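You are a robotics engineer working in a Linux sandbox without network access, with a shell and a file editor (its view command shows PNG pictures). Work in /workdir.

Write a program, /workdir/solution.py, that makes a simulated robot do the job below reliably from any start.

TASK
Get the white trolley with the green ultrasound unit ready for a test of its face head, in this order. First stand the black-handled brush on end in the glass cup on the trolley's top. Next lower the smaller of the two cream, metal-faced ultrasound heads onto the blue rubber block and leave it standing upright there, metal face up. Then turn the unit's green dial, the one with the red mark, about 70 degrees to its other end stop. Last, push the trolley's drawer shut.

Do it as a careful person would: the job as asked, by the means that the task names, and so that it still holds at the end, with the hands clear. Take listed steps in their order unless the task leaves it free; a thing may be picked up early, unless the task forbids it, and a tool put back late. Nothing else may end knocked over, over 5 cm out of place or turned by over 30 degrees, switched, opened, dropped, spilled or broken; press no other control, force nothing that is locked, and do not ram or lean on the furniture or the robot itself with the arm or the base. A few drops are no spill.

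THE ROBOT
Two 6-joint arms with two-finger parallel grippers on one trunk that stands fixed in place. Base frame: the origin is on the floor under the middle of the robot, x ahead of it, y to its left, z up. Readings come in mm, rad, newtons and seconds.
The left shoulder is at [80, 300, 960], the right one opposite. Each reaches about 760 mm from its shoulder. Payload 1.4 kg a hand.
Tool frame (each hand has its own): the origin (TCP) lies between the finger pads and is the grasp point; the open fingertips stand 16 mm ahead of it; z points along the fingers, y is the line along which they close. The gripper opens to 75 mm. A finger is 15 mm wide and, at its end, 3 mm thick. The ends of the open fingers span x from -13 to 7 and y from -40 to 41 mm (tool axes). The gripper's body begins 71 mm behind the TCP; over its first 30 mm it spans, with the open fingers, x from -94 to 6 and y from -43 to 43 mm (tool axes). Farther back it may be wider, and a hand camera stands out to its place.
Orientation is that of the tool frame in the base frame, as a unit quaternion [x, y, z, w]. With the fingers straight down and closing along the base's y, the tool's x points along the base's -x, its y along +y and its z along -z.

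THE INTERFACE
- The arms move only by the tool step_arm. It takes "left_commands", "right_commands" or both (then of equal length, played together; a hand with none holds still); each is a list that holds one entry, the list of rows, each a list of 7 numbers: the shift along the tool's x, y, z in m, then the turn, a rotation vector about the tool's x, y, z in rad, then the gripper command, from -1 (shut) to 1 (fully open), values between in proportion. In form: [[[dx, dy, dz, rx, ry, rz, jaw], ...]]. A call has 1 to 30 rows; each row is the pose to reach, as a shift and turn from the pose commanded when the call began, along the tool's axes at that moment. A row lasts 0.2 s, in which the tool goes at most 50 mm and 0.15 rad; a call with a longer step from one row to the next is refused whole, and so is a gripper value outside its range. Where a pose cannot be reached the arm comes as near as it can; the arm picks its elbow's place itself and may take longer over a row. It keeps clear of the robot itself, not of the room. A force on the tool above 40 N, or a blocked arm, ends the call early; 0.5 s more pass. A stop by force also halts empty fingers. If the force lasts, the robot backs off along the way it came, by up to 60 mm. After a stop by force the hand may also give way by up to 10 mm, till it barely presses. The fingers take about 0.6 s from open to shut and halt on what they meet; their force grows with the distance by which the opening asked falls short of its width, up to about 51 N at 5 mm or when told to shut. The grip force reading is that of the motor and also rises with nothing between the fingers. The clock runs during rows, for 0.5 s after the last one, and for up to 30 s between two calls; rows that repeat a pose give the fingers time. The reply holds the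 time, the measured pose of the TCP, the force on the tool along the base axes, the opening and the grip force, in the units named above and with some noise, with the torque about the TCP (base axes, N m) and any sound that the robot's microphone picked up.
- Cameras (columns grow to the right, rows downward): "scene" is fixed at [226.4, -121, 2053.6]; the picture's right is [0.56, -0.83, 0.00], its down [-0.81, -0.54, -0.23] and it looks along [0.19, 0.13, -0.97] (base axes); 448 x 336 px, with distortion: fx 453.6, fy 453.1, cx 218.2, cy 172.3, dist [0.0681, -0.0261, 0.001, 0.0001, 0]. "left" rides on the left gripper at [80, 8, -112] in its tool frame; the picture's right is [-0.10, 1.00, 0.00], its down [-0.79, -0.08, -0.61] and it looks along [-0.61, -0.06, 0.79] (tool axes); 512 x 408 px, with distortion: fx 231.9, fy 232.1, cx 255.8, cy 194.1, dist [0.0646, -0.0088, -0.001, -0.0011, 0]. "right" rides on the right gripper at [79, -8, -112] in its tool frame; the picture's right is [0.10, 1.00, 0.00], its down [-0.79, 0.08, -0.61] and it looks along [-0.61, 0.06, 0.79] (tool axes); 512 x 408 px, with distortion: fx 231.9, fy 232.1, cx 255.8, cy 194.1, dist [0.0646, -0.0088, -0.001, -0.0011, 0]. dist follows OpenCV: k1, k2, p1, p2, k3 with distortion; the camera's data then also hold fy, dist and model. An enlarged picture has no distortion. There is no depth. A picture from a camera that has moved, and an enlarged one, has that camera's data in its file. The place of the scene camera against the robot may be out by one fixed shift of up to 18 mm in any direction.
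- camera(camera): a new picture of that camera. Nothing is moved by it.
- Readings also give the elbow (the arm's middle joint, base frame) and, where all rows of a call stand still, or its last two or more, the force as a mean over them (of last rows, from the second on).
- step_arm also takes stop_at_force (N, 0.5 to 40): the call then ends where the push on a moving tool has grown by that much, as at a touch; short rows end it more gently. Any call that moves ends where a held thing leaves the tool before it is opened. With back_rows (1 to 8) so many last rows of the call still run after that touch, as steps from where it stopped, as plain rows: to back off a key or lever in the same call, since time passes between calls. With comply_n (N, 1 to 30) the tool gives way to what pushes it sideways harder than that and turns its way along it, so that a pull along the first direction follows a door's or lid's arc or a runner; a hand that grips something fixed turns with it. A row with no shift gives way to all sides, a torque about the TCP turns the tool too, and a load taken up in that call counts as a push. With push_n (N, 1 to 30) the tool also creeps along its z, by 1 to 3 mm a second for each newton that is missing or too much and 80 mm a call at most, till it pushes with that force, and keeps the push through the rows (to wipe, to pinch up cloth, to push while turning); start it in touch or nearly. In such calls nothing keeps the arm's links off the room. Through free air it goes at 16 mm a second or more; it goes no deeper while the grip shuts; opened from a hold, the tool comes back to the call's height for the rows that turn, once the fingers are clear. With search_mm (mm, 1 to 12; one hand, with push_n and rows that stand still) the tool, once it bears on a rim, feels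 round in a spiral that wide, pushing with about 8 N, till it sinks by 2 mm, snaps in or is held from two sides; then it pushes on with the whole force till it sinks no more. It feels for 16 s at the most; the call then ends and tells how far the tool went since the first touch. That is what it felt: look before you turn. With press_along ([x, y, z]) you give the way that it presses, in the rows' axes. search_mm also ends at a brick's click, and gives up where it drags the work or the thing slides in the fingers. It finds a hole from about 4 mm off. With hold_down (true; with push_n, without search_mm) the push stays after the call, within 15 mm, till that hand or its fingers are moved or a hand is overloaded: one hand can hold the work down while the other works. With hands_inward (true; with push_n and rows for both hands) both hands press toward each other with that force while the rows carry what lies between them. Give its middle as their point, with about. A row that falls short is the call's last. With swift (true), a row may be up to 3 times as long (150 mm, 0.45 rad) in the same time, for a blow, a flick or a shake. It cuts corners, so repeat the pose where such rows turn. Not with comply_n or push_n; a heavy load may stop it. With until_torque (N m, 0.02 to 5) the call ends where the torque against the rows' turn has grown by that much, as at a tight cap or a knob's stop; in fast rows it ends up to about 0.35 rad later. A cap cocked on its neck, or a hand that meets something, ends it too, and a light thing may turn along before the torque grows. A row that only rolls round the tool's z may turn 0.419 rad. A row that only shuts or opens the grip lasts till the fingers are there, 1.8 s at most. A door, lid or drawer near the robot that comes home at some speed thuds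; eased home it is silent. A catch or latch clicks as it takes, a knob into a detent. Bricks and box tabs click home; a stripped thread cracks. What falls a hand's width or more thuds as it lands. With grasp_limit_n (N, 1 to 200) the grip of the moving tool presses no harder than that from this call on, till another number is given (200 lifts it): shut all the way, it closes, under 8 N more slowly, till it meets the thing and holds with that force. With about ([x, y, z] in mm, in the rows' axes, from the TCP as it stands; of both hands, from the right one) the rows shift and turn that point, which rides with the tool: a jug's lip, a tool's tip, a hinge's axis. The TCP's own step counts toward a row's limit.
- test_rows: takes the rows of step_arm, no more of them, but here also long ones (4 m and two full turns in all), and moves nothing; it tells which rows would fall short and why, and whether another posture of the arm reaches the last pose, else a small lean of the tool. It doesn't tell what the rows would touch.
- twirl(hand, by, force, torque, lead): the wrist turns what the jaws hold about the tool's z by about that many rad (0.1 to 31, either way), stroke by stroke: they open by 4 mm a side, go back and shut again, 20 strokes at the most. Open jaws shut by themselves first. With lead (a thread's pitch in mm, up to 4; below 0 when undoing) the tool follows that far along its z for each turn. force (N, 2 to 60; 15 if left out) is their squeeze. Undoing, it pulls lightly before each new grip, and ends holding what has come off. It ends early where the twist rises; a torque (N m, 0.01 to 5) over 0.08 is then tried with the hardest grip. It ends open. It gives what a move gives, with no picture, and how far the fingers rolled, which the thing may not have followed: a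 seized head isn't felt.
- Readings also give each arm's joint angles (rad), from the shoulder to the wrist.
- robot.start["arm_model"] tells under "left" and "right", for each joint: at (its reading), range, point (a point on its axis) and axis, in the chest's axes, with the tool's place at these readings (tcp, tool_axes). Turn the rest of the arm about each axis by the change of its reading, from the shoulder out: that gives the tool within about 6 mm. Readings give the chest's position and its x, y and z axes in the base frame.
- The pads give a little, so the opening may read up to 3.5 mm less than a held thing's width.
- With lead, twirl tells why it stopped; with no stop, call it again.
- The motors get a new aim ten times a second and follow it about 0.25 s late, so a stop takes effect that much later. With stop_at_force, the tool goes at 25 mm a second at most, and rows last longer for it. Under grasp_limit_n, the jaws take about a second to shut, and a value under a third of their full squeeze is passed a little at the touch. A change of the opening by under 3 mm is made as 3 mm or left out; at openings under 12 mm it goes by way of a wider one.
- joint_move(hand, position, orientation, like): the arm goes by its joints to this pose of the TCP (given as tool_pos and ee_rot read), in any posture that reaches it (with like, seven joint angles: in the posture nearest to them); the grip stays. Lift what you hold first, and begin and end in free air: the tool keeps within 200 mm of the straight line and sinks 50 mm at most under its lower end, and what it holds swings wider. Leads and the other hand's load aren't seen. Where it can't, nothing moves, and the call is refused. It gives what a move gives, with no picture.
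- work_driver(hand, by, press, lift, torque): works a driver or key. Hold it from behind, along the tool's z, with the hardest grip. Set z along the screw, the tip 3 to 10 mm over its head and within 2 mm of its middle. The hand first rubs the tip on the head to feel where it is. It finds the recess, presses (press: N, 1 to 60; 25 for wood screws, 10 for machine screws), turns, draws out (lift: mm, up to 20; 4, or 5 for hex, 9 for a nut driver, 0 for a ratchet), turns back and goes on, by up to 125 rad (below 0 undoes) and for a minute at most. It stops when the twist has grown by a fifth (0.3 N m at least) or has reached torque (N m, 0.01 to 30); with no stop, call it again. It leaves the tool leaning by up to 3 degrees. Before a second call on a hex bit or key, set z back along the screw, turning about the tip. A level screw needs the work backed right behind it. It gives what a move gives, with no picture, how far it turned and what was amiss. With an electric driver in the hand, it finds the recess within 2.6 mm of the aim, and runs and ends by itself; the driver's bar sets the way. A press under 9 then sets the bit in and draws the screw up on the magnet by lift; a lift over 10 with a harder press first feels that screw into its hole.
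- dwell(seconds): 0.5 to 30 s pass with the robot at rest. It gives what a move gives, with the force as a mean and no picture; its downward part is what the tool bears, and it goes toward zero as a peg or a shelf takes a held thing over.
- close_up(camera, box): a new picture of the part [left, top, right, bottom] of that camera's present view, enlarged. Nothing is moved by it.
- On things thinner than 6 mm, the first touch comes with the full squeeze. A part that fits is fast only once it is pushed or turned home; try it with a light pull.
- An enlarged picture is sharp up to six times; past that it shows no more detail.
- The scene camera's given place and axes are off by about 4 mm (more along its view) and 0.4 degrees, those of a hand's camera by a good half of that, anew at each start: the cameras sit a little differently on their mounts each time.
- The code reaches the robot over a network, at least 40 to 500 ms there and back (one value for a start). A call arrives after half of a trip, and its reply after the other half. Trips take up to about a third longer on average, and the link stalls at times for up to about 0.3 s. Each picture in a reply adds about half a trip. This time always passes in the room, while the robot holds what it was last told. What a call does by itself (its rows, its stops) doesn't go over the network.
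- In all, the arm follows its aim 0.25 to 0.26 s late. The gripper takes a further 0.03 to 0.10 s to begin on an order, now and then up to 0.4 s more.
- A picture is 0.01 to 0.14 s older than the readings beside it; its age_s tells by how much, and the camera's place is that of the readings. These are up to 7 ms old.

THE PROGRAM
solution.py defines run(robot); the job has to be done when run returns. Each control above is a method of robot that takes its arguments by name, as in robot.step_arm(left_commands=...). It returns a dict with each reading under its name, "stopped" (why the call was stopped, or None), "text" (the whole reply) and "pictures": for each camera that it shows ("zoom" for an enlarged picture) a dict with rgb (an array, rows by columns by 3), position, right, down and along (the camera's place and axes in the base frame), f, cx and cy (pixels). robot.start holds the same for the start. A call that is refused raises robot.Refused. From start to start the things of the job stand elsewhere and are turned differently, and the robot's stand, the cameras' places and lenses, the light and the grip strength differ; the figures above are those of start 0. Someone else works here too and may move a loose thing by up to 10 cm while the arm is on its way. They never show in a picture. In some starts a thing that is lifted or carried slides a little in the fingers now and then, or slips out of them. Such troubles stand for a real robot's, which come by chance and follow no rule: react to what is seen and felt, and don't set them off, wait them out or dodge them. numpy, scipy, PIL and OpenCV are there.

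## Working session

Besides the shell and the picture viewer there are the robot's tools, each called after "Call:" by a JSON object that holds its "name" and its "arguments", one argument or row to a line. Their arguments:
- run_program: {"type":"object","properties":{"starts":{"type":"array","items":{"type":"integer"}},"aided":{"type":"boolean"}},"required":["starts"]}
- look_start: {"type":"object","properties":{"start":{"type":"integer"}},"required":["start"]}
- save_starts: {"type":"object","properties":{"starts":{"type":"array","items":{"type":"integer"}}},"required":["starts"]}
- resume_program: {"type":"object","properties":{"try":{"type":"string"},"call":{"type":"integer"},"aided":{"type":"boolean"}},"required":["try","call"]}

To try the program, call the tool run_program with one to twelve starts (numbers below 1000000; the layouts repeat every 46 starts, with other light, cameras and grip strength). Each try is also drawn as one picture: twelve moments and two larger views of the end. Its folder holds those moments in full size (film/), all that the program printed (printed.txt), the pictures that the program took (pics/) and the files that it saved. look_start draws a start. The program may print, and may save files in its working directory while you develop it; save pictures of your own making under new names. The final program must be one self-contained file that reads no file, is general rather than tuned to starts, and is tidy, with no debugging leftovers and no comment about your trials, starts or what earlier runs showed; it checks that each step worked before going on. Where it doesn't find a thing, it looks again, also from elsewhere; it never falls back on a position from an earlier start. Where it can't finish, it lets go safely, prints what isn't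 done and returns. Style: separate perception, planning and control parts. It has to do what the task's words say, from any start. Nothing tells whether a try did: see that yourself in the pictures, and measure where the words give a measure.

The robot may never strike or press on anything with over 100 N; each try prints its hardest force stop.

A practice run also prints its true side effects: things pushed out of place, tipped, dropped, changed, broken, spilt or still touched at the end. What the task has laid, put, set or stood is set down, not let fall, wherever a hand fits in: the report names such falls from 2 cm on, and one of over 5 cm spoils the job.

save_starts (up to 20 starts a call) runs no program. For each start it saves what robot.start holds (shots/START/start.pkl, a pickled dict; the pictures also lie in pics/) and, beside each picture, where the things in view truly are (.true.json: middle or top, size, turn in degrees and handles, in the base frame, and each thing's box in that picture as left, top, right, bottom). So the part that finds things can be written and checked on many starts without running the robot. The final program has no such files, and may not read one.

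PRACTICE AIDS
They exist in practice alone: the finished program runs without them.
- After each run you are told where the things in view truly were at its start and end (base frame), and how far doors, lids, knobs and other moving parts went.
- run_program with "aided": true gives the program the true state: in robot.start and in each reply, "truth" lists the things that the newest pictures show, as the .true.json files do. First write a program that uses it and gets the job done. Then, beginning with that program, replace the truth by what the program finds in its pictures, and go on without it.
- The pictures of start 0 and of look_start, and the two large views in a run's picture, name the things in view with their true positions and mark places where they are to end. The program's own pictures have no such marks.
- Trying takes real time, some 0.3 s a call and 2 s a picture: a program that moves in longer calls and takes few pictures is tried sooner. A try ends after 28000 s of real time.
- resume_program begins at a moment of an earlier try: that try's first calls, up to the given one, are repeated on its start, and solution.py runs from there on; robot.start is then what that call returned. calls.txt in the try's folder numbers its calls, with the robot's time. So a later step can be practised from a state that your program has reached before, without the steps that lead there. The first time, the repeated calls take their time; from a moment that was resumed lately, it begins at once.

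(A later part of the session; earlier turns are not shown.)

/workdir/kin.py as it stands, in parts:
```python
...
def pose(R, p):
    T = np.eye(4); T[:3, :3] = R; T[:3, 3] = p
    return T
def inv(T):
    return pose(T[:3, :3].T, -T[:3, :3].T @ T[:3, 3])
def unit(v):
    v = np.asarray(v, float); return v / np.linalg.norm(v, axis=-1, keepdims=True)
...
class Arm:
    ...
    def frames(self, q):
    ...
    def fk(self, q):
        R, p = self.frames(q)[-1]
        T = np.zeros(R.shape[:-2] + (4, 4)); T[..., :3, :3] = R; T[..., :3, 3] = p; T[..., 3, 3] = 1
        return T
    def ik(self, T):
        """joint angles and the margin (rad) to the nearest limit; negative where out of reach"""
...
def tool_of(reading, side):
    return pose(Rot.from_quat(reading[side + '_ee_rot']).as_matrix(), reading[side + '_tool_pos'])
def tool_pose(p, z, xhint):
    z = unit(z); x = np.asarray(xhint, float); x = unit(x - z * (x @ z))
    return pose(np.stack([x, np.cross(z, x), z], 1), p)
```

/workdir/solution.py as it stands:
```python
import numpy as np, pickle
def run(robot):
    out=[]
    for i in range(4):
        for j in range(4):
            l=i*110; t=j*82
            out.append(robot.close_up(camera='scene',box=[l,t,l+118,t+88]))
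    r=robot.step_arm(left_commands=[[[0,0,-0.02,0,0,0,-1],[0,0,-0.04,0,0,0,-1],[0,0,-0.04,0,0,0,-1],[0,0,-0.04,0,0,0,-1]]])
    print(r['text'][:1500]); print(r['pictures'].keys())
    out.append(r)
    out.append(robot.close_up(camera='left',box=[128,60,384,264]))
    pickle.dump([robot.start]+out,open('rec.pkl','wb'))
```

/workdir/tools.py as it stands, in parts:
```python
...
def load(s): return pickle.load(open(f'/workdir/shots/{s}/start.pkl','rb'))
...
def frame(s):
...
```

View /workdir/tmp/st15.png

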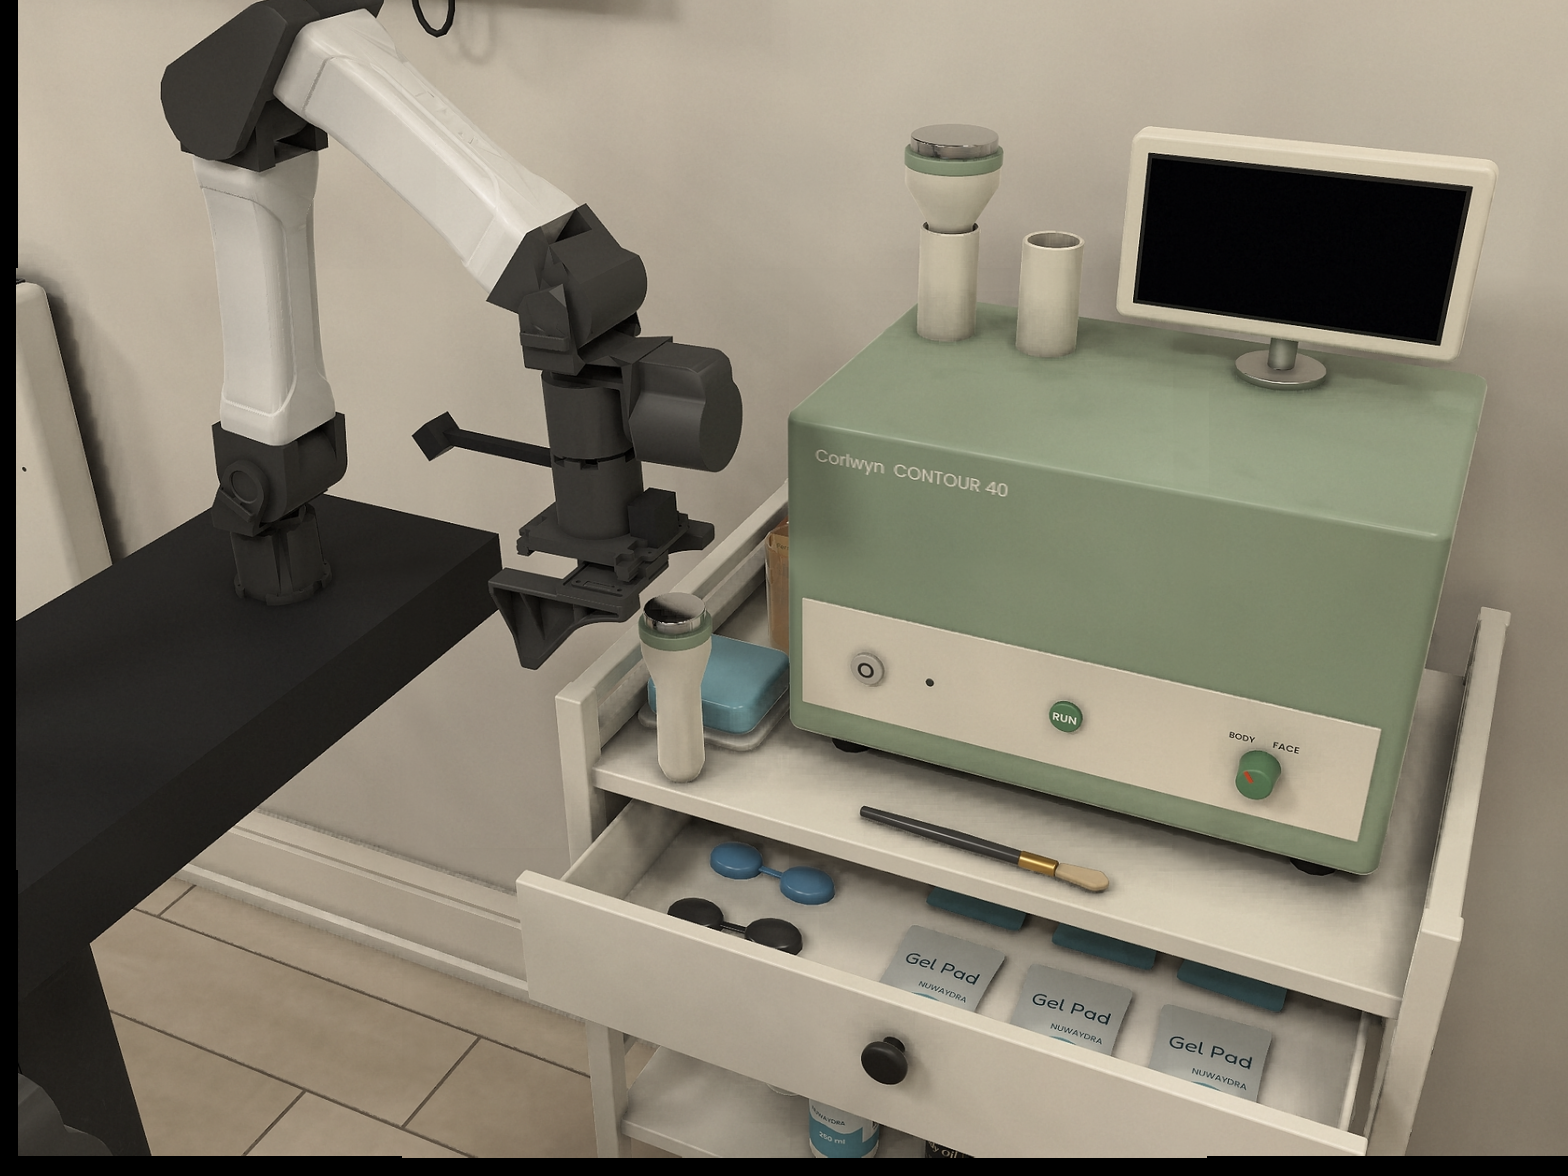

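View /workdir/tmp/st2.png

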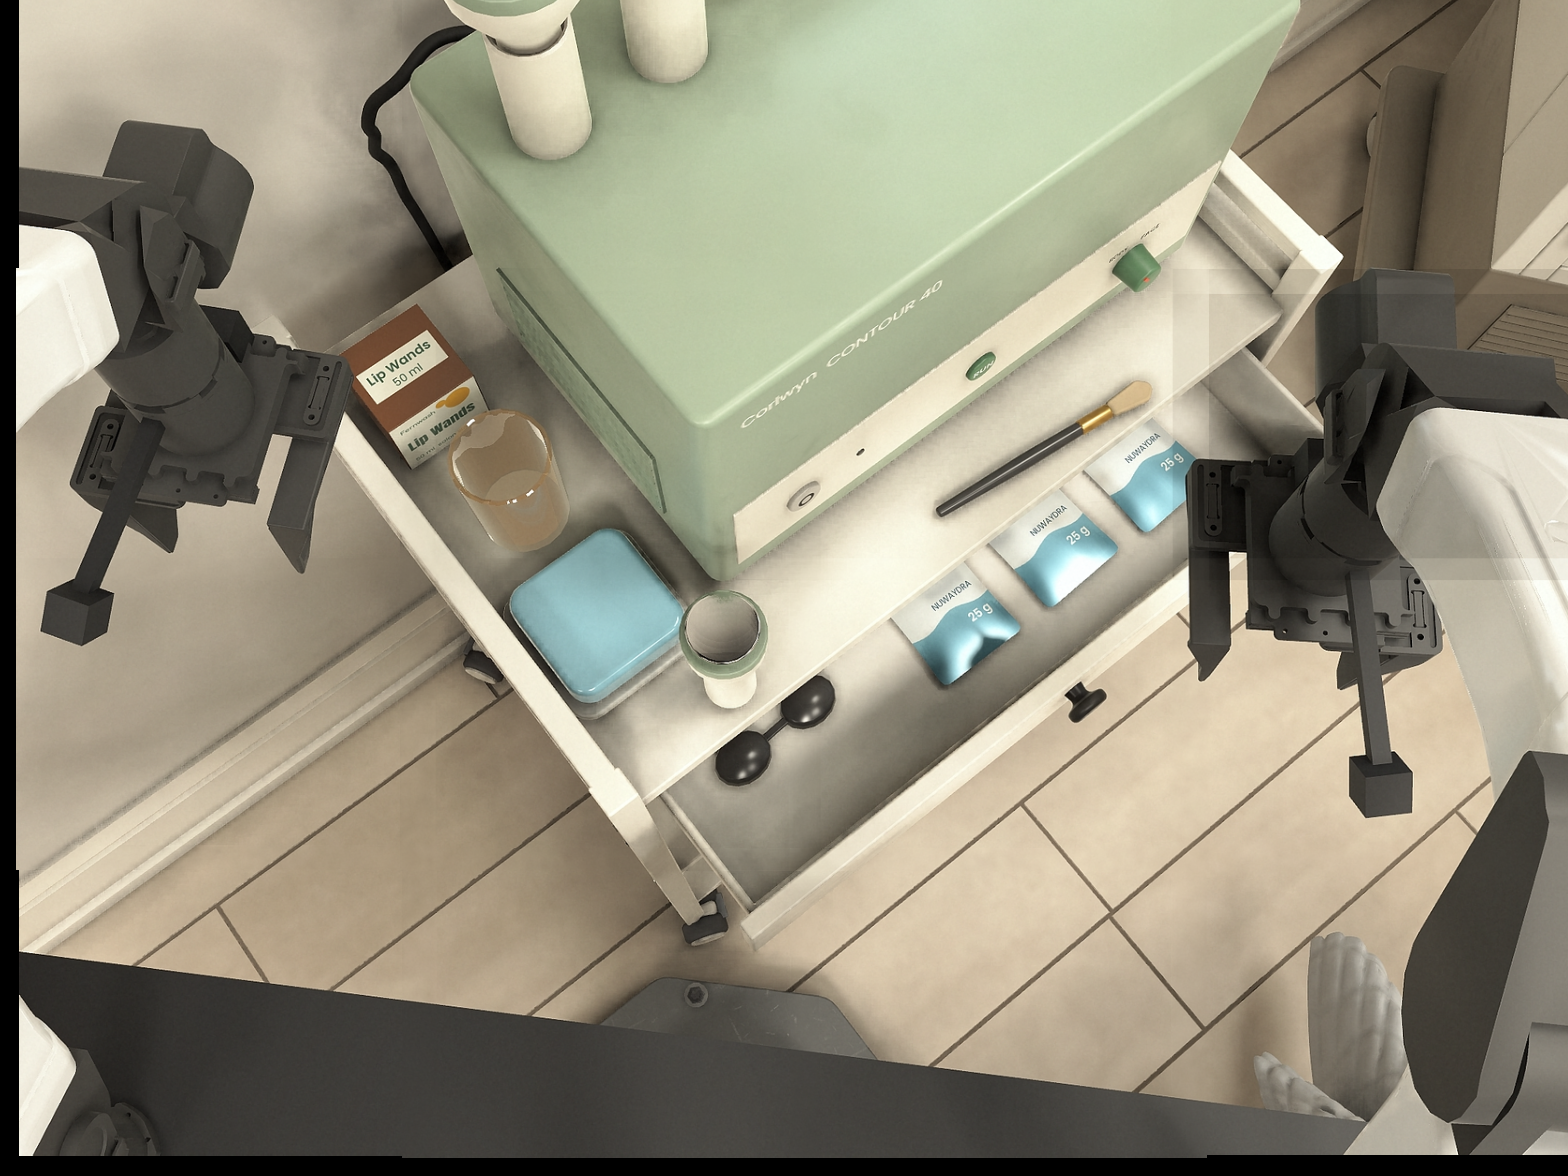

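View /workdir/tmp/st24.png

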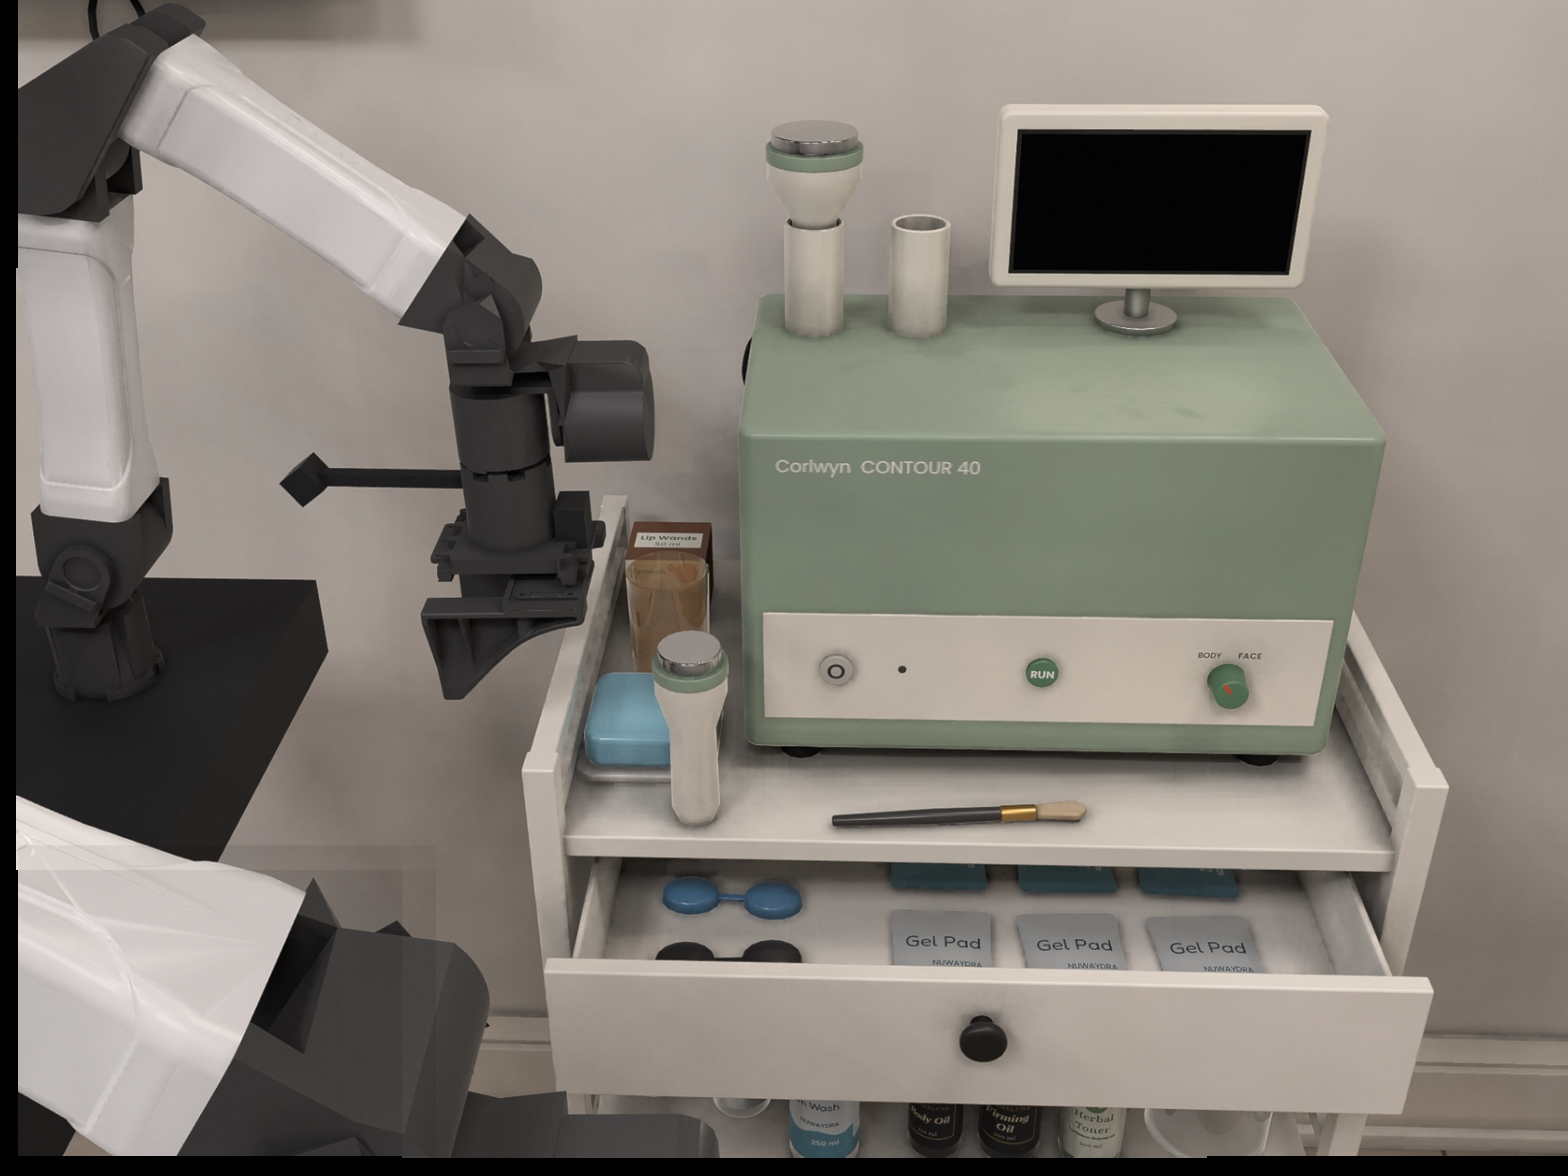

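View /workdir/tmp/st14.png

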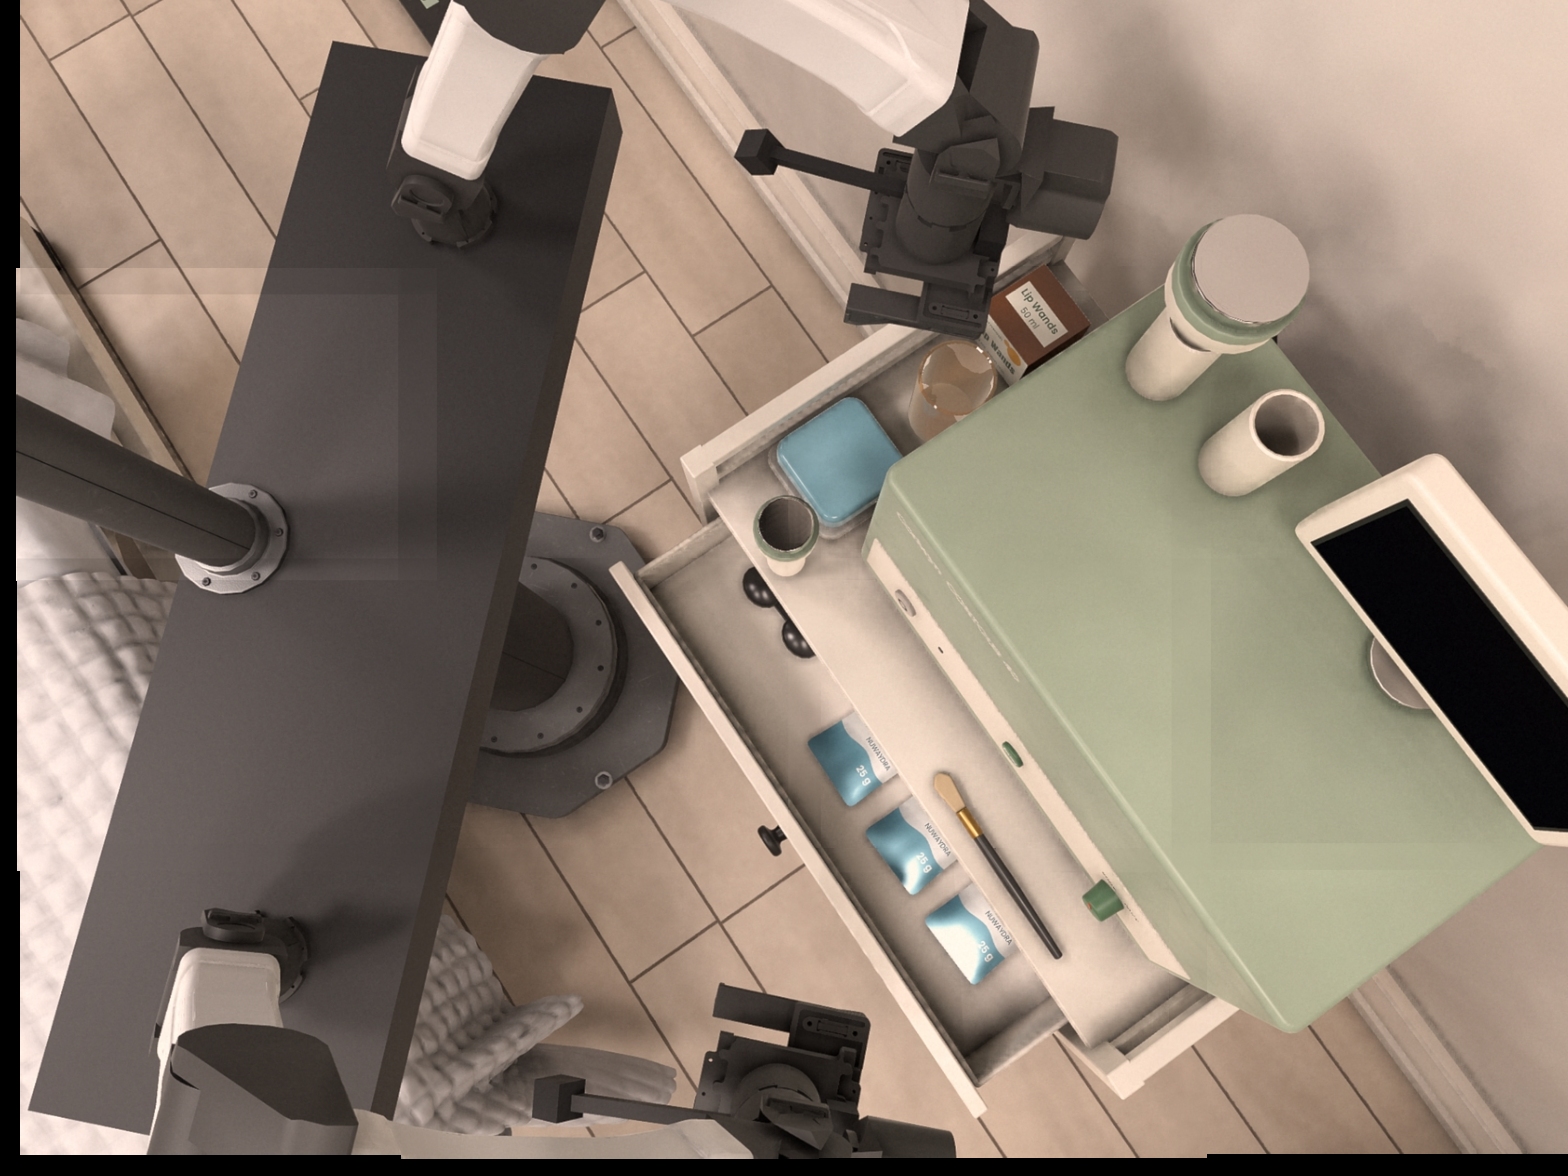

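```bash
cd /workdir; cat > ba0.py <<'E'
from tools import *; from kin import *
from scipy.optimize import least_squares
S=pickle.load(open('stitched.pkl','rb'))
clicks={15:dict(pTL=(803,597),pBL=(803,708),pTR=(1381,729),pBR=(1357,841),power=(866,670),led=(929,682),run=(1065,718),dial=(1254,783),eL=(595,769),eR=(1400,1000),lpFL=(555,696),lpFR=(581,702),rpFL=(1422,932),rpFR=(1461,939),rbL=(1482,607),rbR=(1511,612),dFL=(518,880),dFR=(1366,1149),dBotL=(528,997),knob=(884,1064),sTL=(1152,153),sTR=(1471,187),sBR=(1440,343),sBL=(1135,303)),
2:dict(pTL=(733,514),pBL=(736,562),power=(805,497),led=(860,451),run=(982,367),dial=(1146,278),dFL=(755,939),dBL=(742,921),lpFL=(608,816),lpFR=(638,795),rpFR=(1343,257),eL=(645,803),eR=(1280,314),knob=(1088,706)),
24:dict(pTL=(763,612),pTR=(1333,620),pBR=(1314,726),pBL=(764,717),power=(836,670),led=(901,669),run=(1042,674),dial=(1231,692),eL=(566,838),eR=(1392,853),eLlow=(568,856),lpFL=(523,770),lpFR=(554,771),rpFL=(1416,788),rpFR=(1448,789),lbL=(603,495),lbR=(627,495),dFL=(545,974),dFR=(1433,993),dBL=(547,958),dBR=(1428,978),dBotL=(556,1092),dBotR=(1409,1114),knob=(984,1041),sTL=(1018,129),sTR=(1311,131),sBR=(1288,274),sBL=(1009,273)),
14:dict(lpFL=(680,459),lpFR=(693,477),rpFR=(1123,1098),rpFL=(1110,1078),dFL=(609,569),dBL=(621,561),dFR=(976,1116),dBR=(987,1110),eL=(708,497),eR=(1090,1046),power=(905,603),led=(941,649),run=(1011,755),dial=(1092,904),knob=(767,842),sTL=(1409,499),sBL=(1312,544),pTL=(876,539),pBL=(865,560),pTR=(1189,978),pBR=(1147,958))}
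P0=dict(pl=-145,pr=235,pt=900,pb=810,pv=59,ledu=-50,dv=37,eu=280,ev=-25,elow=747,po=305,pi=283,pz=830,pfv=-28,pbv=360,du=285,dfv=-120,dbv=-105,dt=740,db=640,kv=-140,sl=0,sr=220,st=1170,sb=1060,stv=260,sbv=250,bv=55.6)
names=list(P0)
def pts(d):
    g=type('o',(),d)
    return dict(pTL=(g.pl,g.pv,g.pt),pBL=(g.pl,g.pv,g.pb),pTR=(g.pr,g.pv,g.pt),pBR=(g.pr,g.pv,g.pb),power=(-95,g.bv,857),run=(45,g.bv,857),led=(g.ledu,g.pv,857),dial=(170,g.dv,853),eL=(-g.eu,g.ev,765),eR=(g.eu,g.ev,765),eLlow=(-g.eu,g.ev,g.elow),
     lpFL=(-g.po,g.pfv,g.pz),lpFR=(-g.pi,g.pfv,g.pz),rpFL=(g.pi,g.pfv,g.pz),rpFR=(g.po,g.pfv,g.pz),rbL=(g.pi,g.pbv,g.pz),rbR=(g.po,g.pbv,g.pz),lbL=(-g.po,g.pbv,g.pz),lbR=(-g.pi,g.pbv,g.pz),
     dFL=(-g.du,g.dfv,g.dt),dFR=(g.du,g.dfv,g.dt),dBL=(-g.du,g.dbv,g.dt),dBR=(g.du,g.dbv,g.dt),dBotL=(-g.du,g.dfv,g.db),dBotR=(g.du,g.dfv,g.db),knob=(0,g.kv,708),sTL=(g.sl,g.stv,g.st),sTR=(g.sr,g.stv,g.st),sBL=(g.sl,g.sbv,g.sb),sBR=(g.sr,g.sbv,g.sb))
def cam(s,x):
    p=S[s]; C=inv(frame(s))@pose(np.stack([p['right'],p['down'],p['along']],1),p['position'])
    return pose(Rot.from_rotvec(x[:3]).as_matrix()@C[:3,:3],C[:3,3]+x[3:])
def proj(s,C,P):
    p=S[s]; d=(np.array(P,float)-C[:3,3])@C[:3,:3]
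    return d[...,:2]/d[...,2:]*p['f']+[p['cx'],p['cy']]
def res(x):
    d=dict(zip(names,x)); P=pts(d); r=[(d['pv']-59.1)*3,(d['bv']-55.6)]
    for i,s in enumerate(clicks):
        c=x[len(names)+6*i:][:6]; C=cam(s,c)
        for n,uv in clicks[s].items(): r+=list(proj(s,C,P[n])-uv)
        r+=list(c[:3]/0.01)+list(c[3:]/15)
    return np.array(r)
o=least_squares(res,np.r_[list(P0.values()),np.zeros(24)],loss='soft_l1',x_scale='jac')
print({k:round(float(v),1) for k,v in zip(names,o.x)}); print(np.sqrt(np.mean(o.fun**2)),np.abs(o.fun).max())
np.set_printoptions(precision=3,suppress=True); print(o.x[len(names):].reshape(-1,6))
cams={s:cam(s,o.x[len(names)+6*i:][:6]) for i,s in enumerate(clicks)}
pickle.dump(cams,open('cams.pkl','wb'))
def hit(s,uv,k,val,base=False):
    C=cams[s]; C=frame(s)@C if base else C; p=S[s]; r=C[:3,:3]@[(uv[0]-p['cx'])/p['f'],(uv[1]-p['cy'])/p['f'],1]
    return (C[:3,3]+r*(val-C[k,3])/r[k]).round(1)
print('bar',hit(14,(333,42),2,893,1),hit(14,(611,89),2,893,1),hit(14,(29,1110),2,893,1),hit(24,(316,581),2,893,1),hit(24,(328,652),0,160,1))
print('unit top edge',hit(24,(1060,438),1,64),hit(24,(1060,751),1,63),hit(24,(1030,295),1,318),hit(24,(739,440),1,70),hit(24,(1386,440),1,68))
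print('left arm plane y=300:')
for n,uv in dict(tipL=(444,697),tipR=(460,697),camL=(279,483),camT=(313,452),camB=(305,506),m5tr=(645,342),m5br=(653,459),m5bl=(566,460),j6l=(451,392),j6r=(546,395),j6l2=(468,540),j6r2=(555,540),j4=(541,285),bodyL=(431,558),bodyR=(605,530)).items(): print(n,hit(24,uv,1,300,1)-load(24)['left_tool_pos'])
print('finger plane y=260:')
for n,uv in dict(tipL=(444,697),tipR=(460,697),a=(422,615),b=(518,640),c=(584,622)).items(): print(n,hit(24,uv,1,260,1)-load(24)['left_tool_pos'])
E
python3 ba0.py
```

```text
{'pl': -145.2, 'pr': 234.7, 'pt': 900.9, 'pb': 815.6, 'pv': 59.1, 'ledu': -50.8, 'dv': 40.5, 'eu': 277.0, 'ev': -14.5, 'elow': 748.5, 'po': 300.9, 'pi': 280.4, 'pz': 824.4, 'pfv': -20.5, 'pbv': 384.3, 'du': 275.7, 'dfv': -121.6, 'dbv': -109.4, 'dt': 743.5, 'db': 637.5, 'kv': -138.5, 'sl': 23.1, 'sr': 217.7, 'st': 1181.2, 'sb': 1081.4, 'stv': 230.8, 'sbv': 230.1, 'bv': 55.8}
1.2381178350330573 7.184454837959493
[[  0.003   0.008  -0.005 -10.449  -4.091 -11.894]
 [ -0.002  -0.003  -0.009 -12.644  -2.857 -12.729]
 [  0.002   0.004  -0.005  -0.567   3.077  -9.203]
 [  0.002  -0.     -0.005  -5.464   3.832 -12.971]]
bar [-60.3 411.1 893. ] [171.  411.9 893. ] [ -60.2 -419.5  893. ] [185.8 370.2 893. ] [160.  438.1 790.6]
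unit top edge [  44.    64.  1029.3] [ 63.4  63.  788. ] [  49.2  318.  1033.5] [-159.8   70.  1022.7] [ 249.    68.  1028.6]
left arm plane y=300:
tipL [-18.6  -0.8 -41. ]
tipR [ -7.5  -0.8 -40.8]
camL [-106.4   -0.8  120.4]
camT [-81.2  -0.8 142.4]
camB [-92.2  -0.8 104.2]
m5tr [131.6  -0.8 217.7]
m5br [132.9  -0.8 140.3]
m5bl [ 78.2  -0.8 138.9]
j6l [ 10.6  -0.8 184. ]
j6r [ 69.1  -0.8 182.7]
j6l2 [10.5 -0.8 81.1]
j6r2 [67.  -0.8 82. ]
j4 [ 71.6  -0.8 252.8]
bodyL [-15.1  -0.8  67.5]
bodyR [99.8 -0.8 89.7]
finger plane y=260:
tipL [ -6.8 -40.8 -14. ]
tipR [  3.8 -40.8 -13.8]
a [-13.9 -40.8  48.2]
b [ 45.8 -40.8  30.7]
c [ 89.1 -40.8  44.9]
```

```bash
cd /workdir; cat > plan0.py <<'E'
def _chain(a, b, n, r):
    return [(*p, r) for p in np.linspace(a, b, n)]
LINK_SPHERES = [
    _chain((0, 0, 60), (0, 0, 264), 5, 40),
    _chain((0, 0, 0), (-55, 0, 55), 2, 42) + _chain((-60, 0, 90), (-60, 0, 245), 6, 37),
    _chain((0, 0, 30), (-60, 0, 45), 3, 27) + _chain((-45, 0, 72), (-65, 0, 72), 2, 37),
    _chain((0, 0, -5), (0, 0, 65), 4, 32),
]
def hand_spheres(w):
    s = [(88, 0, -122, 24)] + _chain((0, 0, -122), (60, 0, -122), 4, 10)
    s += [(x, y, -78, 20) for x in (-8, -32, -56, -80) for y in (-28, 0, 28)]
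    for k in (-1, 1):
        s += [(x, k * (w / 2 + 2), 12.5, 3.5) for x in (-6, -1, 3.5)]
        s += [(x, k * (w / 2 + 3), z, r) for x, z, r in ((-10, 4, 5), (2, 2, 5), (-17, -7, 6), (2, -10, 6), (-27, -18, 7), (2, -24, 8))]
        s += [(x, k * (w / 2 + 6), z, r) for x, z, r in ((-40, -36, 11), (-20, -40, 11), (2, -44, 12), (-60, -48, 12), (-80, -52, 12))]
    return np.array(s, float)
BOXES = np.array([
    [-280, 280, -15, 380, 600, 765], [-160, 250, 59, 321, 765, 1032], [10, 230, 215, 260, 1032, 1192], [-150, -20, 212, 280, 1032, 1175],
    [-301, -280, -21, 385, 600, 825], [280, 301, -21, 385, 600, 825], [-276, 276, -122, -15, 637, 744], [-16, 16, -139, -122, 692, 724],
    [157, 183, 39, 59, 840, 866], [-268, -202, 263, 329, 765, 827], [-2000, 2000, 440, 500, 0, 3000],
    [-280, -180, 46, 146, 765, 801], [-285, -175, 160, 250, 765, 855], [-270, -70, -20, 46, 765, 903]], float)
def clearance(arm, q, w, F):
    fr = arm.frames(q); P = []; r = []
    for (R, p), s in zip(fr, LINK_SPHERES + [hand_spheres(w)]):
        s = np.array(s, float); P.append(p[..., None, :] + s[:, :3] @ np.swapaxes(R, -1, -2)); r.append(s[:, 3])
    nl = sum(len(x) for x in r[:2]); cam = P[4][..., :1, :]
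    P = np.concatenate(P, -2); r = np.concatenate(r)
    own = (np.linalg.norm(P[..., :nl, :] - cam, axis=-1) - r[:nl] - 24).min(-1) + 15
    bar = (np.linalg.norm(np.maximum(np.abs(P[..., 5:, :] - [50, 0, 830]) - [125, 430, 50], 0), axis=-1) - r[5:]).min(-1)
    P = (P - F[:3, 3]) @ F[:3, :3]
    c, h = (BOXES[:, ::2] + BOXES[:, 1::2]) / 2, (BOXES[:, 1::2] - BOXES[:, ::2]) / 2
    d = np.abs(P[..., None, :] - c) - h
    d = np.linalg.norm(np.maximum(d, 0), axis=-1) + np.minimum(d.max(-1), 0) - r[:, None]
    return np.minimum(np.minimum(d.min((-1, -2)), own), bar)
E
cat > explore1.py <<'E'
import pickle
def run(robot):
    rng=np.random.default_rng(1)
    t={x['name']:x for x in robot.start['truth']}['white trolley drawer']
    v=-unit(t['axis']); F=pose(np.stack([[v[1],-v[0],0],v,[0,0,1]],1),[t['centre'][0],t['centre'][1],0])
    rec=[('start',robot.start)]
    last=robot.start
    for side in (['left','right'] if abs(v[0])>.1 else ['left']):
        arm=Arm(side); cmd=tool_of(last,side); qc=arm.ik(cmd)[0]
        p=robot.start['pictures'][side]
        mount=inv(tool_of(robot.start,side))@pose(np.stack([p['right'],p['down'],p['along']],1),p['position'])
        def go(qs):
            nonlocal cmd,qc,last
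            path=[qc]
            for q in qs:
                n=int(np.abs(q-path[-1]).sum()/0.11)+1
                path+=list(np.linspace(path[-1],q,n+1)[1:])
            path=path[1:]+[path[-1]]*2
            for i in range(0,len(path),30):
                T=arm.fk(np.array(path[i:i+30])); D=inv(cmd)@T
                rows=[[*map(float,d[:3,3]/1000),*map(float,Rot.from_matrix(d[:3,:3]).as_rotvec()),1.0] for d in D]
                last=robot.step_arm(**{side+'_commands':[rows]}); cmd=T[-1]
                if last['stopped']: print('STOP',last['stopped'])
            qc=path[-1]
        up=cmd.copy(); up[2,3]+=130; up[0,3]-=80; home=arm.ik(up)[0]
        go([home])
        n=0
        for _ in range(200000):
            tgt=np.array([rng.uniform(-200,170),rng.uniform(20,60),rng.uniform(790,860)])
            d=unit([rng.uniform(-1,1),rng.uniform(-1,-.25),rng.uniform(0,1.6)])
            C=F@tool_pose(tgt+d*rng.uniform(200,420),-d,rng.normal(size=3))
            q,m=arm.ik(C@inv(mount))
            if m<0.15 or np.abs(q-qc).max()>1.8 or (side=='left' and q[0]<-1.0): continue
            if clearance(arm,np.linspace(qc,q,25),75,F).min()<45: continue
            if np.linalg.norm(arm.fk(q)[:3,3]-last[('right' if side=='left' else 'left')+'_tool_pos'])<300: continue
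            go([q]); r=robot.camera(camera=side)
            z=robot.close_up(camera=side,box=[0,0,512,408])
            rec.append((side,dict(qc=qc,move=last,cam=r,zoom=z))); n+=1
            if n>=22: break
        if clearance(arm,np.linspace(qc,home,25),75,F).min()>30: go([home])
    pickle.dump(rec,open('rec.pkl','wb'))
E
cat kin.py plan0.py explore1.py > solution.py
python3 -c "
exec(open('solution.py').read())
from tools import *
for s in (0,2,15,18,19):
  for side in ('left','right'):
    a=Arm(side); st=load(s); T=tool_of(st,side); U=T.copy(); U[2,3]+=130; U[0,3]-=80
    print(s,side,clearance(a,np.linspace(a.ik(T)[0],a.ik(U)[0],5),75,frame(s)).round(),a.ik(U)[1])
"
```

```text
0 left [22. 59. 90. 92. 78.] 0.06017330240941354
0 right [123. 116. 105.  93.  80.] 0.07729440317287062
2 left [ 60.  87. 106.  93.  81.] 0.07948855762647411
2 right [123. 116. 106.  93.  80.] 0.07826165094280224
15 left [-7. 26. 59. 57. 47.] 0.053160638902202795
15 right [122. 116. 103.  91.  78.] 0.06520419391953314
18 left [ 89. 116. 106.  94.  81.] 0.07824912038087972
18 right [123. 116. 105.  93.  80.] 0.07717122157761236
19 left [25. 61. 63. 57. 47.] 0.0365384768801682
19 right [123. 117. 106.  93.  81.] 0.08090029764295115
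```

Call:
{"name": "run_program", "arguments": {
  "starts": [0,2,19],
  "aided": true
}}

```text
start 0: the program ran to its end; ended at 330 s after 153 calls; force stops 0; side effects: none; picture: runs/007_start0/film.png
truly, at the start (base frame, mm): mask brush middle [591.0, -117.0, 770.0], turned 139.0 degrees; stick cup middle [477.0, 251.0, 810.0], turned -135.0 degrees; face ultrasound head middle [378.0, 81.0, 834.0], turned -135.0 degrees; test block middle [410.0, 170.0, 783.0], turned -135.0 degrees; ultrasound unit head dial middle [660.0, -146.0, 853.0], turned to 0.0 degrees (shut 0.0, open 70.0); white trolley drawer middle [505.0, -61.0, 671.0], slid to 100.0 (shut 0.0, open 270.0); lip wands box middle [548.0, 315.0, 796.0], turned -45.0 degrees; ultrasound unit power button middle [479.0, 48.0, 857.0], slid to -0.0 (shut 0.0, open 2.0); ultrasound unit start button middle [578.0, -51.0, 857.0], slid to -0.0 (shut 0.0, open 2.0); eye shield middle [426.0, 103.0, 654.0], turned -49.0 degrees; ultrasound unit cord middle [687.0, 326.0, 763.0]; body ultrasound head middle [598.0, 194.0, 1106.0], turned -135.0 degrees; gel pad sachet middle [556.0, -120.0, 651.0], turned -42.0 degrees; eye shield middle [379.0, 53.0, 654.0], turned -41.0 degrees; gel pad sachet middle [624.0, -188.0, 651.0], turned -42.0 degrees; gel pad sachet middle [489.0, -53.0, 651.0], turned -46.0 degrees
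truly, at the end (base frame, mm): mask brush middle [591.0, -117.0, 770.0], turned 139.0 degrees; stick cup middle [477.0, 251.0, 810.0], turned -135.0 degrees; face ultrasound head middle [378.0, 81.0, 834.0], turned -135.0 degrees; test block middle [410.0, 170.0, 783.0], turned -135.0 degrees; ultrasound unit head dial middle [660.0, -146.0, 853.0], turned to 0.0 degrees (shut 0.0, open 70.0); white trolley drawer middle [505.0, -61.0, 671.0], slid to 100.0 (shut 0.0, open 270.0); lip wands box middle [548.0, 315.0, 796.0], turned -45.0 degrees; body ultrasound head middle [598.0, 194.0, 1106.0], turned -135.0 degrees; ultrasound unit power button middle [479.0, 48.0, 857.0], slid to -0.0 (shut 0.0, open 2.0); ultrasound unit start button middle [578.0, -51.0, 857.0], slid to -0.0 (shut 0.0, open 2.0); eye shield middle [426.0, 103.0, 654.0], turned -49.0 degrees; eye shield middle [379.0, 53.0, 654.0], turned -41.0 degrees; ultrasound unit cord middle [687.0, 326.0, 763.0]
truly, parts that move: ultrasound unit head dial turns from 0 (shut) to 70 (open) degrees: 0 at the start, 0 to 0 on the way, 0 at the end; white trolley drawer slides from 0 (shut) to 270 (open) mm: 100 at the start, 100 to 100 on the way, 100 at the end; ultrasound unit power button slides from 0 (shut) to 2 (open) mm: -0 at the start, -0 to -0 on the way, -0 at the end; ultrasound unit start button slides from 0 (shut) to 2 (open) mm: -0 at the start, -0 to -0 on the way, -0 at the end

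start 2: the program ran to its end; ended at 307 s after 151 calls; force stops 0; side effects: none; picture: runs/007_start2/film.png
truly, at the start (base frame, mm): mask brush middle [566.0, -178.0, 770.0], turned -51.0 degrees; stick cup middle [483.0, 163.0, 810.0], turned -136.0 degrees; face ultrasound head middle [378.0, 11.0, 834.0], turned -135.0 degrees; test block middle [410.0, 99.0, 783.0], turned -135.0 degrees; ultrasound unit head dial middle [660.0, -217.0, 853.0], turned to 0.0 degrees (shut 0.0, open 70.0); white trolley drawer middle [505.0, -131.0, 671.0], slid to 100.0 (shut 0.0, open 270.0); lip wands box middle [548.0, 244.0, 796.0], turned -45.0 degrees; ultrasound unit start button middle [578.0, -122.0, 857.0], slid to -0.0 (shut 0.0, open 2.0); ultrasound unit power button middle [479.0, -23.0, 857.0], slid to -0.0 (shut 0.0, open 2.0); gel pad sachet middle [556.0, -191.0, 651.0], turned -42.0 degrees; gel pad sachet middle [489.0, -124.0, 651.0], turned -46.0 degrees; ultrasound unit cord middle [687.0, 255.0, 763.0]; gel pad sachet middle [624.0, -259.0, 651.0], turned -42.0 degrees; eye shield middle [426.0, 32.0, 654.0], turned -49.0 degrees; body ultrasound head middle [598.0, 124.0, 1106.0], turned -135.0 degrees; eye shield middle [379.0, -18.0, 654.0], turned -41.0 degrees
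truly, at the end (base frame, mm): mask brush middle [566.0, -178.0, 770.0], turned -51.0 degrees; stick cup middle [483.0, 163.0, 810.0], turned -136.0 degrees; face ultrasound head middle [378.0, 11.0, 834.0], turned -135.0 degrees; test block middle [410.0, 99.0, 783.0], turned -135.0 degrees; ultrasound unit head dial middle [660.0, -217.0, 853.0], turned to 0.0 degrees (shut 0.0, open 70.0); white trolley drawer middle [505.0, -131.0, 671.0], slid to 100.0 (shut 0.0, open 270.0); lip wands box middle [548.0, 244.0, 796.0], turned -45.0 degrees; body ultrasound head middle [598.0, 124.0, 1106.0], turned -135.0 degrees; ultrasound unit start button middle [578.0, -122.0, 857.0], slid to -0.0 (shut 0.0, open 2.0); ultrasound unit power button middle [479.0, -23.0, 857.0], slid to -0.0 (shut 0.0, open 2.0); gel pad sachet middle [489.0, -124.0, 651.0], turned -46.0 degrees; gel pad sachet middle [556.0, -191.0, 651.0], turned -42.0 degrees; ultrasound unit cord middle [687.0, 255.0, 763.0]
truly, parts that move: ultrasound unit head dial turns from 0 (shut) to 70 (open) degrees: 0 at the start, 0 to 0 on the way, 0 at the end; white trolley drawer slides from 0 (shut) to 270 (open) mm: 100 at the start, 100 to 100 on the way, 100 at the end; ultrasound unit start button slides from 0 (shut) to 2 (open) mm: -0 at the start, -0 to -0 on the way, -0 at the end; ultrasound unit power button slides from 0 (shut) to 2 (open) mm: -0 at the start, -0 to -0 on the way, -0 at the end

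start 19: the program ran to its end; ended at 154 s after 76 calls; force stops 0; side effects: none; picture: runs/007_start19/film.png
truly, at the start (base frame, mm): mask brush middle [697.0, 275.0, 770.0], turned 0.0 degrees; stick cup middle [410.0, 465.0, 810.0], turned -90.0 degrees; face ultrasound head middle [542.0, 278.0, 834.0], turned 23.0 degrees; test block middle [420.0, 360.0, 783.0], turned -90.0 degrees; ultrasound unit head dial middle [820.0, 314.0, 853.0], turned to 0.0 degrees (shut 0.0, open 70.0); white trolley drawer middle [650.0, 264.0, 671.0], slid to 100.0 (shut 0.0, open 270.0); eye shield middle [479.0, 324.0, 654.0], turned -4.0 degrees; eye shield middle [481.0, 256.0, 654.0], turned 4.0 degrees; lip wands box middle [415.0, 560.0, 796.0], turned 0.0 degrees; ultrasound unit start button middle [695.0, 323.0, 857.0], slid to -0.0 (shut 0.0, open 2.0); body ultrasound head middle [535.0, 510.0, 1106.0], turned -90.0 degrees; gel pad sachet middle [634.0, 259.0, 651.0], turned -1.0 degrees; ultrasound unit middle [695.0, 455.0, 979.0], turned 0.0 degrees; skin prep bottle middle [405.0, 375.0, 481.0], turned -42.0 degrees
truly, at the end (base frame, mm): mask brush middle [697.0, 275.0, 770.0], turned 0.0 degrees; stick cup middle [410.0, 465.0, 810.0], turned -90.0 degrees; face ultrasound head middle [542.0, 278.0, 834.0], turned 23.0 degrees; test block middle [420.0, 360.0, 783.0], turned -90.0 degrees; ultrasound unit head dial middle [820.0, 314.0, 853.0], turned to 0.0 degrees (shut 0.0, open 70.0); white trolley drawer middle [650.0, 264.0, 671.0], slid to 100.0 (shut 0.0, open 270.0); ultrasound unit power button middle [555.0, 323.0, 857.0], slid to -0.0 (shut 0.0, open 2.0); lip wands box middle [415.0, 560.0, 796.0],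 turned 0.0 degrees; body ultrasound head middle [535.0, 510.0, 1106.0], turned -90.0 degrees; eye shield middle [479.0, 324.0, 654.0], turned -4.0 degrees; eye shield middle [481.0, 256.0, 654.0], turned 4.0 degrees
truly, parts that move: ultrasound unit head dial turns from 0 (shut) to 70 (open) degrees: 0 at the start, 0 to 0 on the way, 0 at the end; white trolley drawer slides from 0 (shut) to 270 (open) mm: 100 at the start, 100 to 100 on the way, 100 at the end; ultrasound unit start button slides from 0 (shut) to 2 (open) mm: -0 at the start, -0 to -0 on the way, -0 at the end; ultrasound unit power button slides from 0 (shut) to 2 (open) mm: -0 at the start, -0 to -0 on the way, -0 at the end
```

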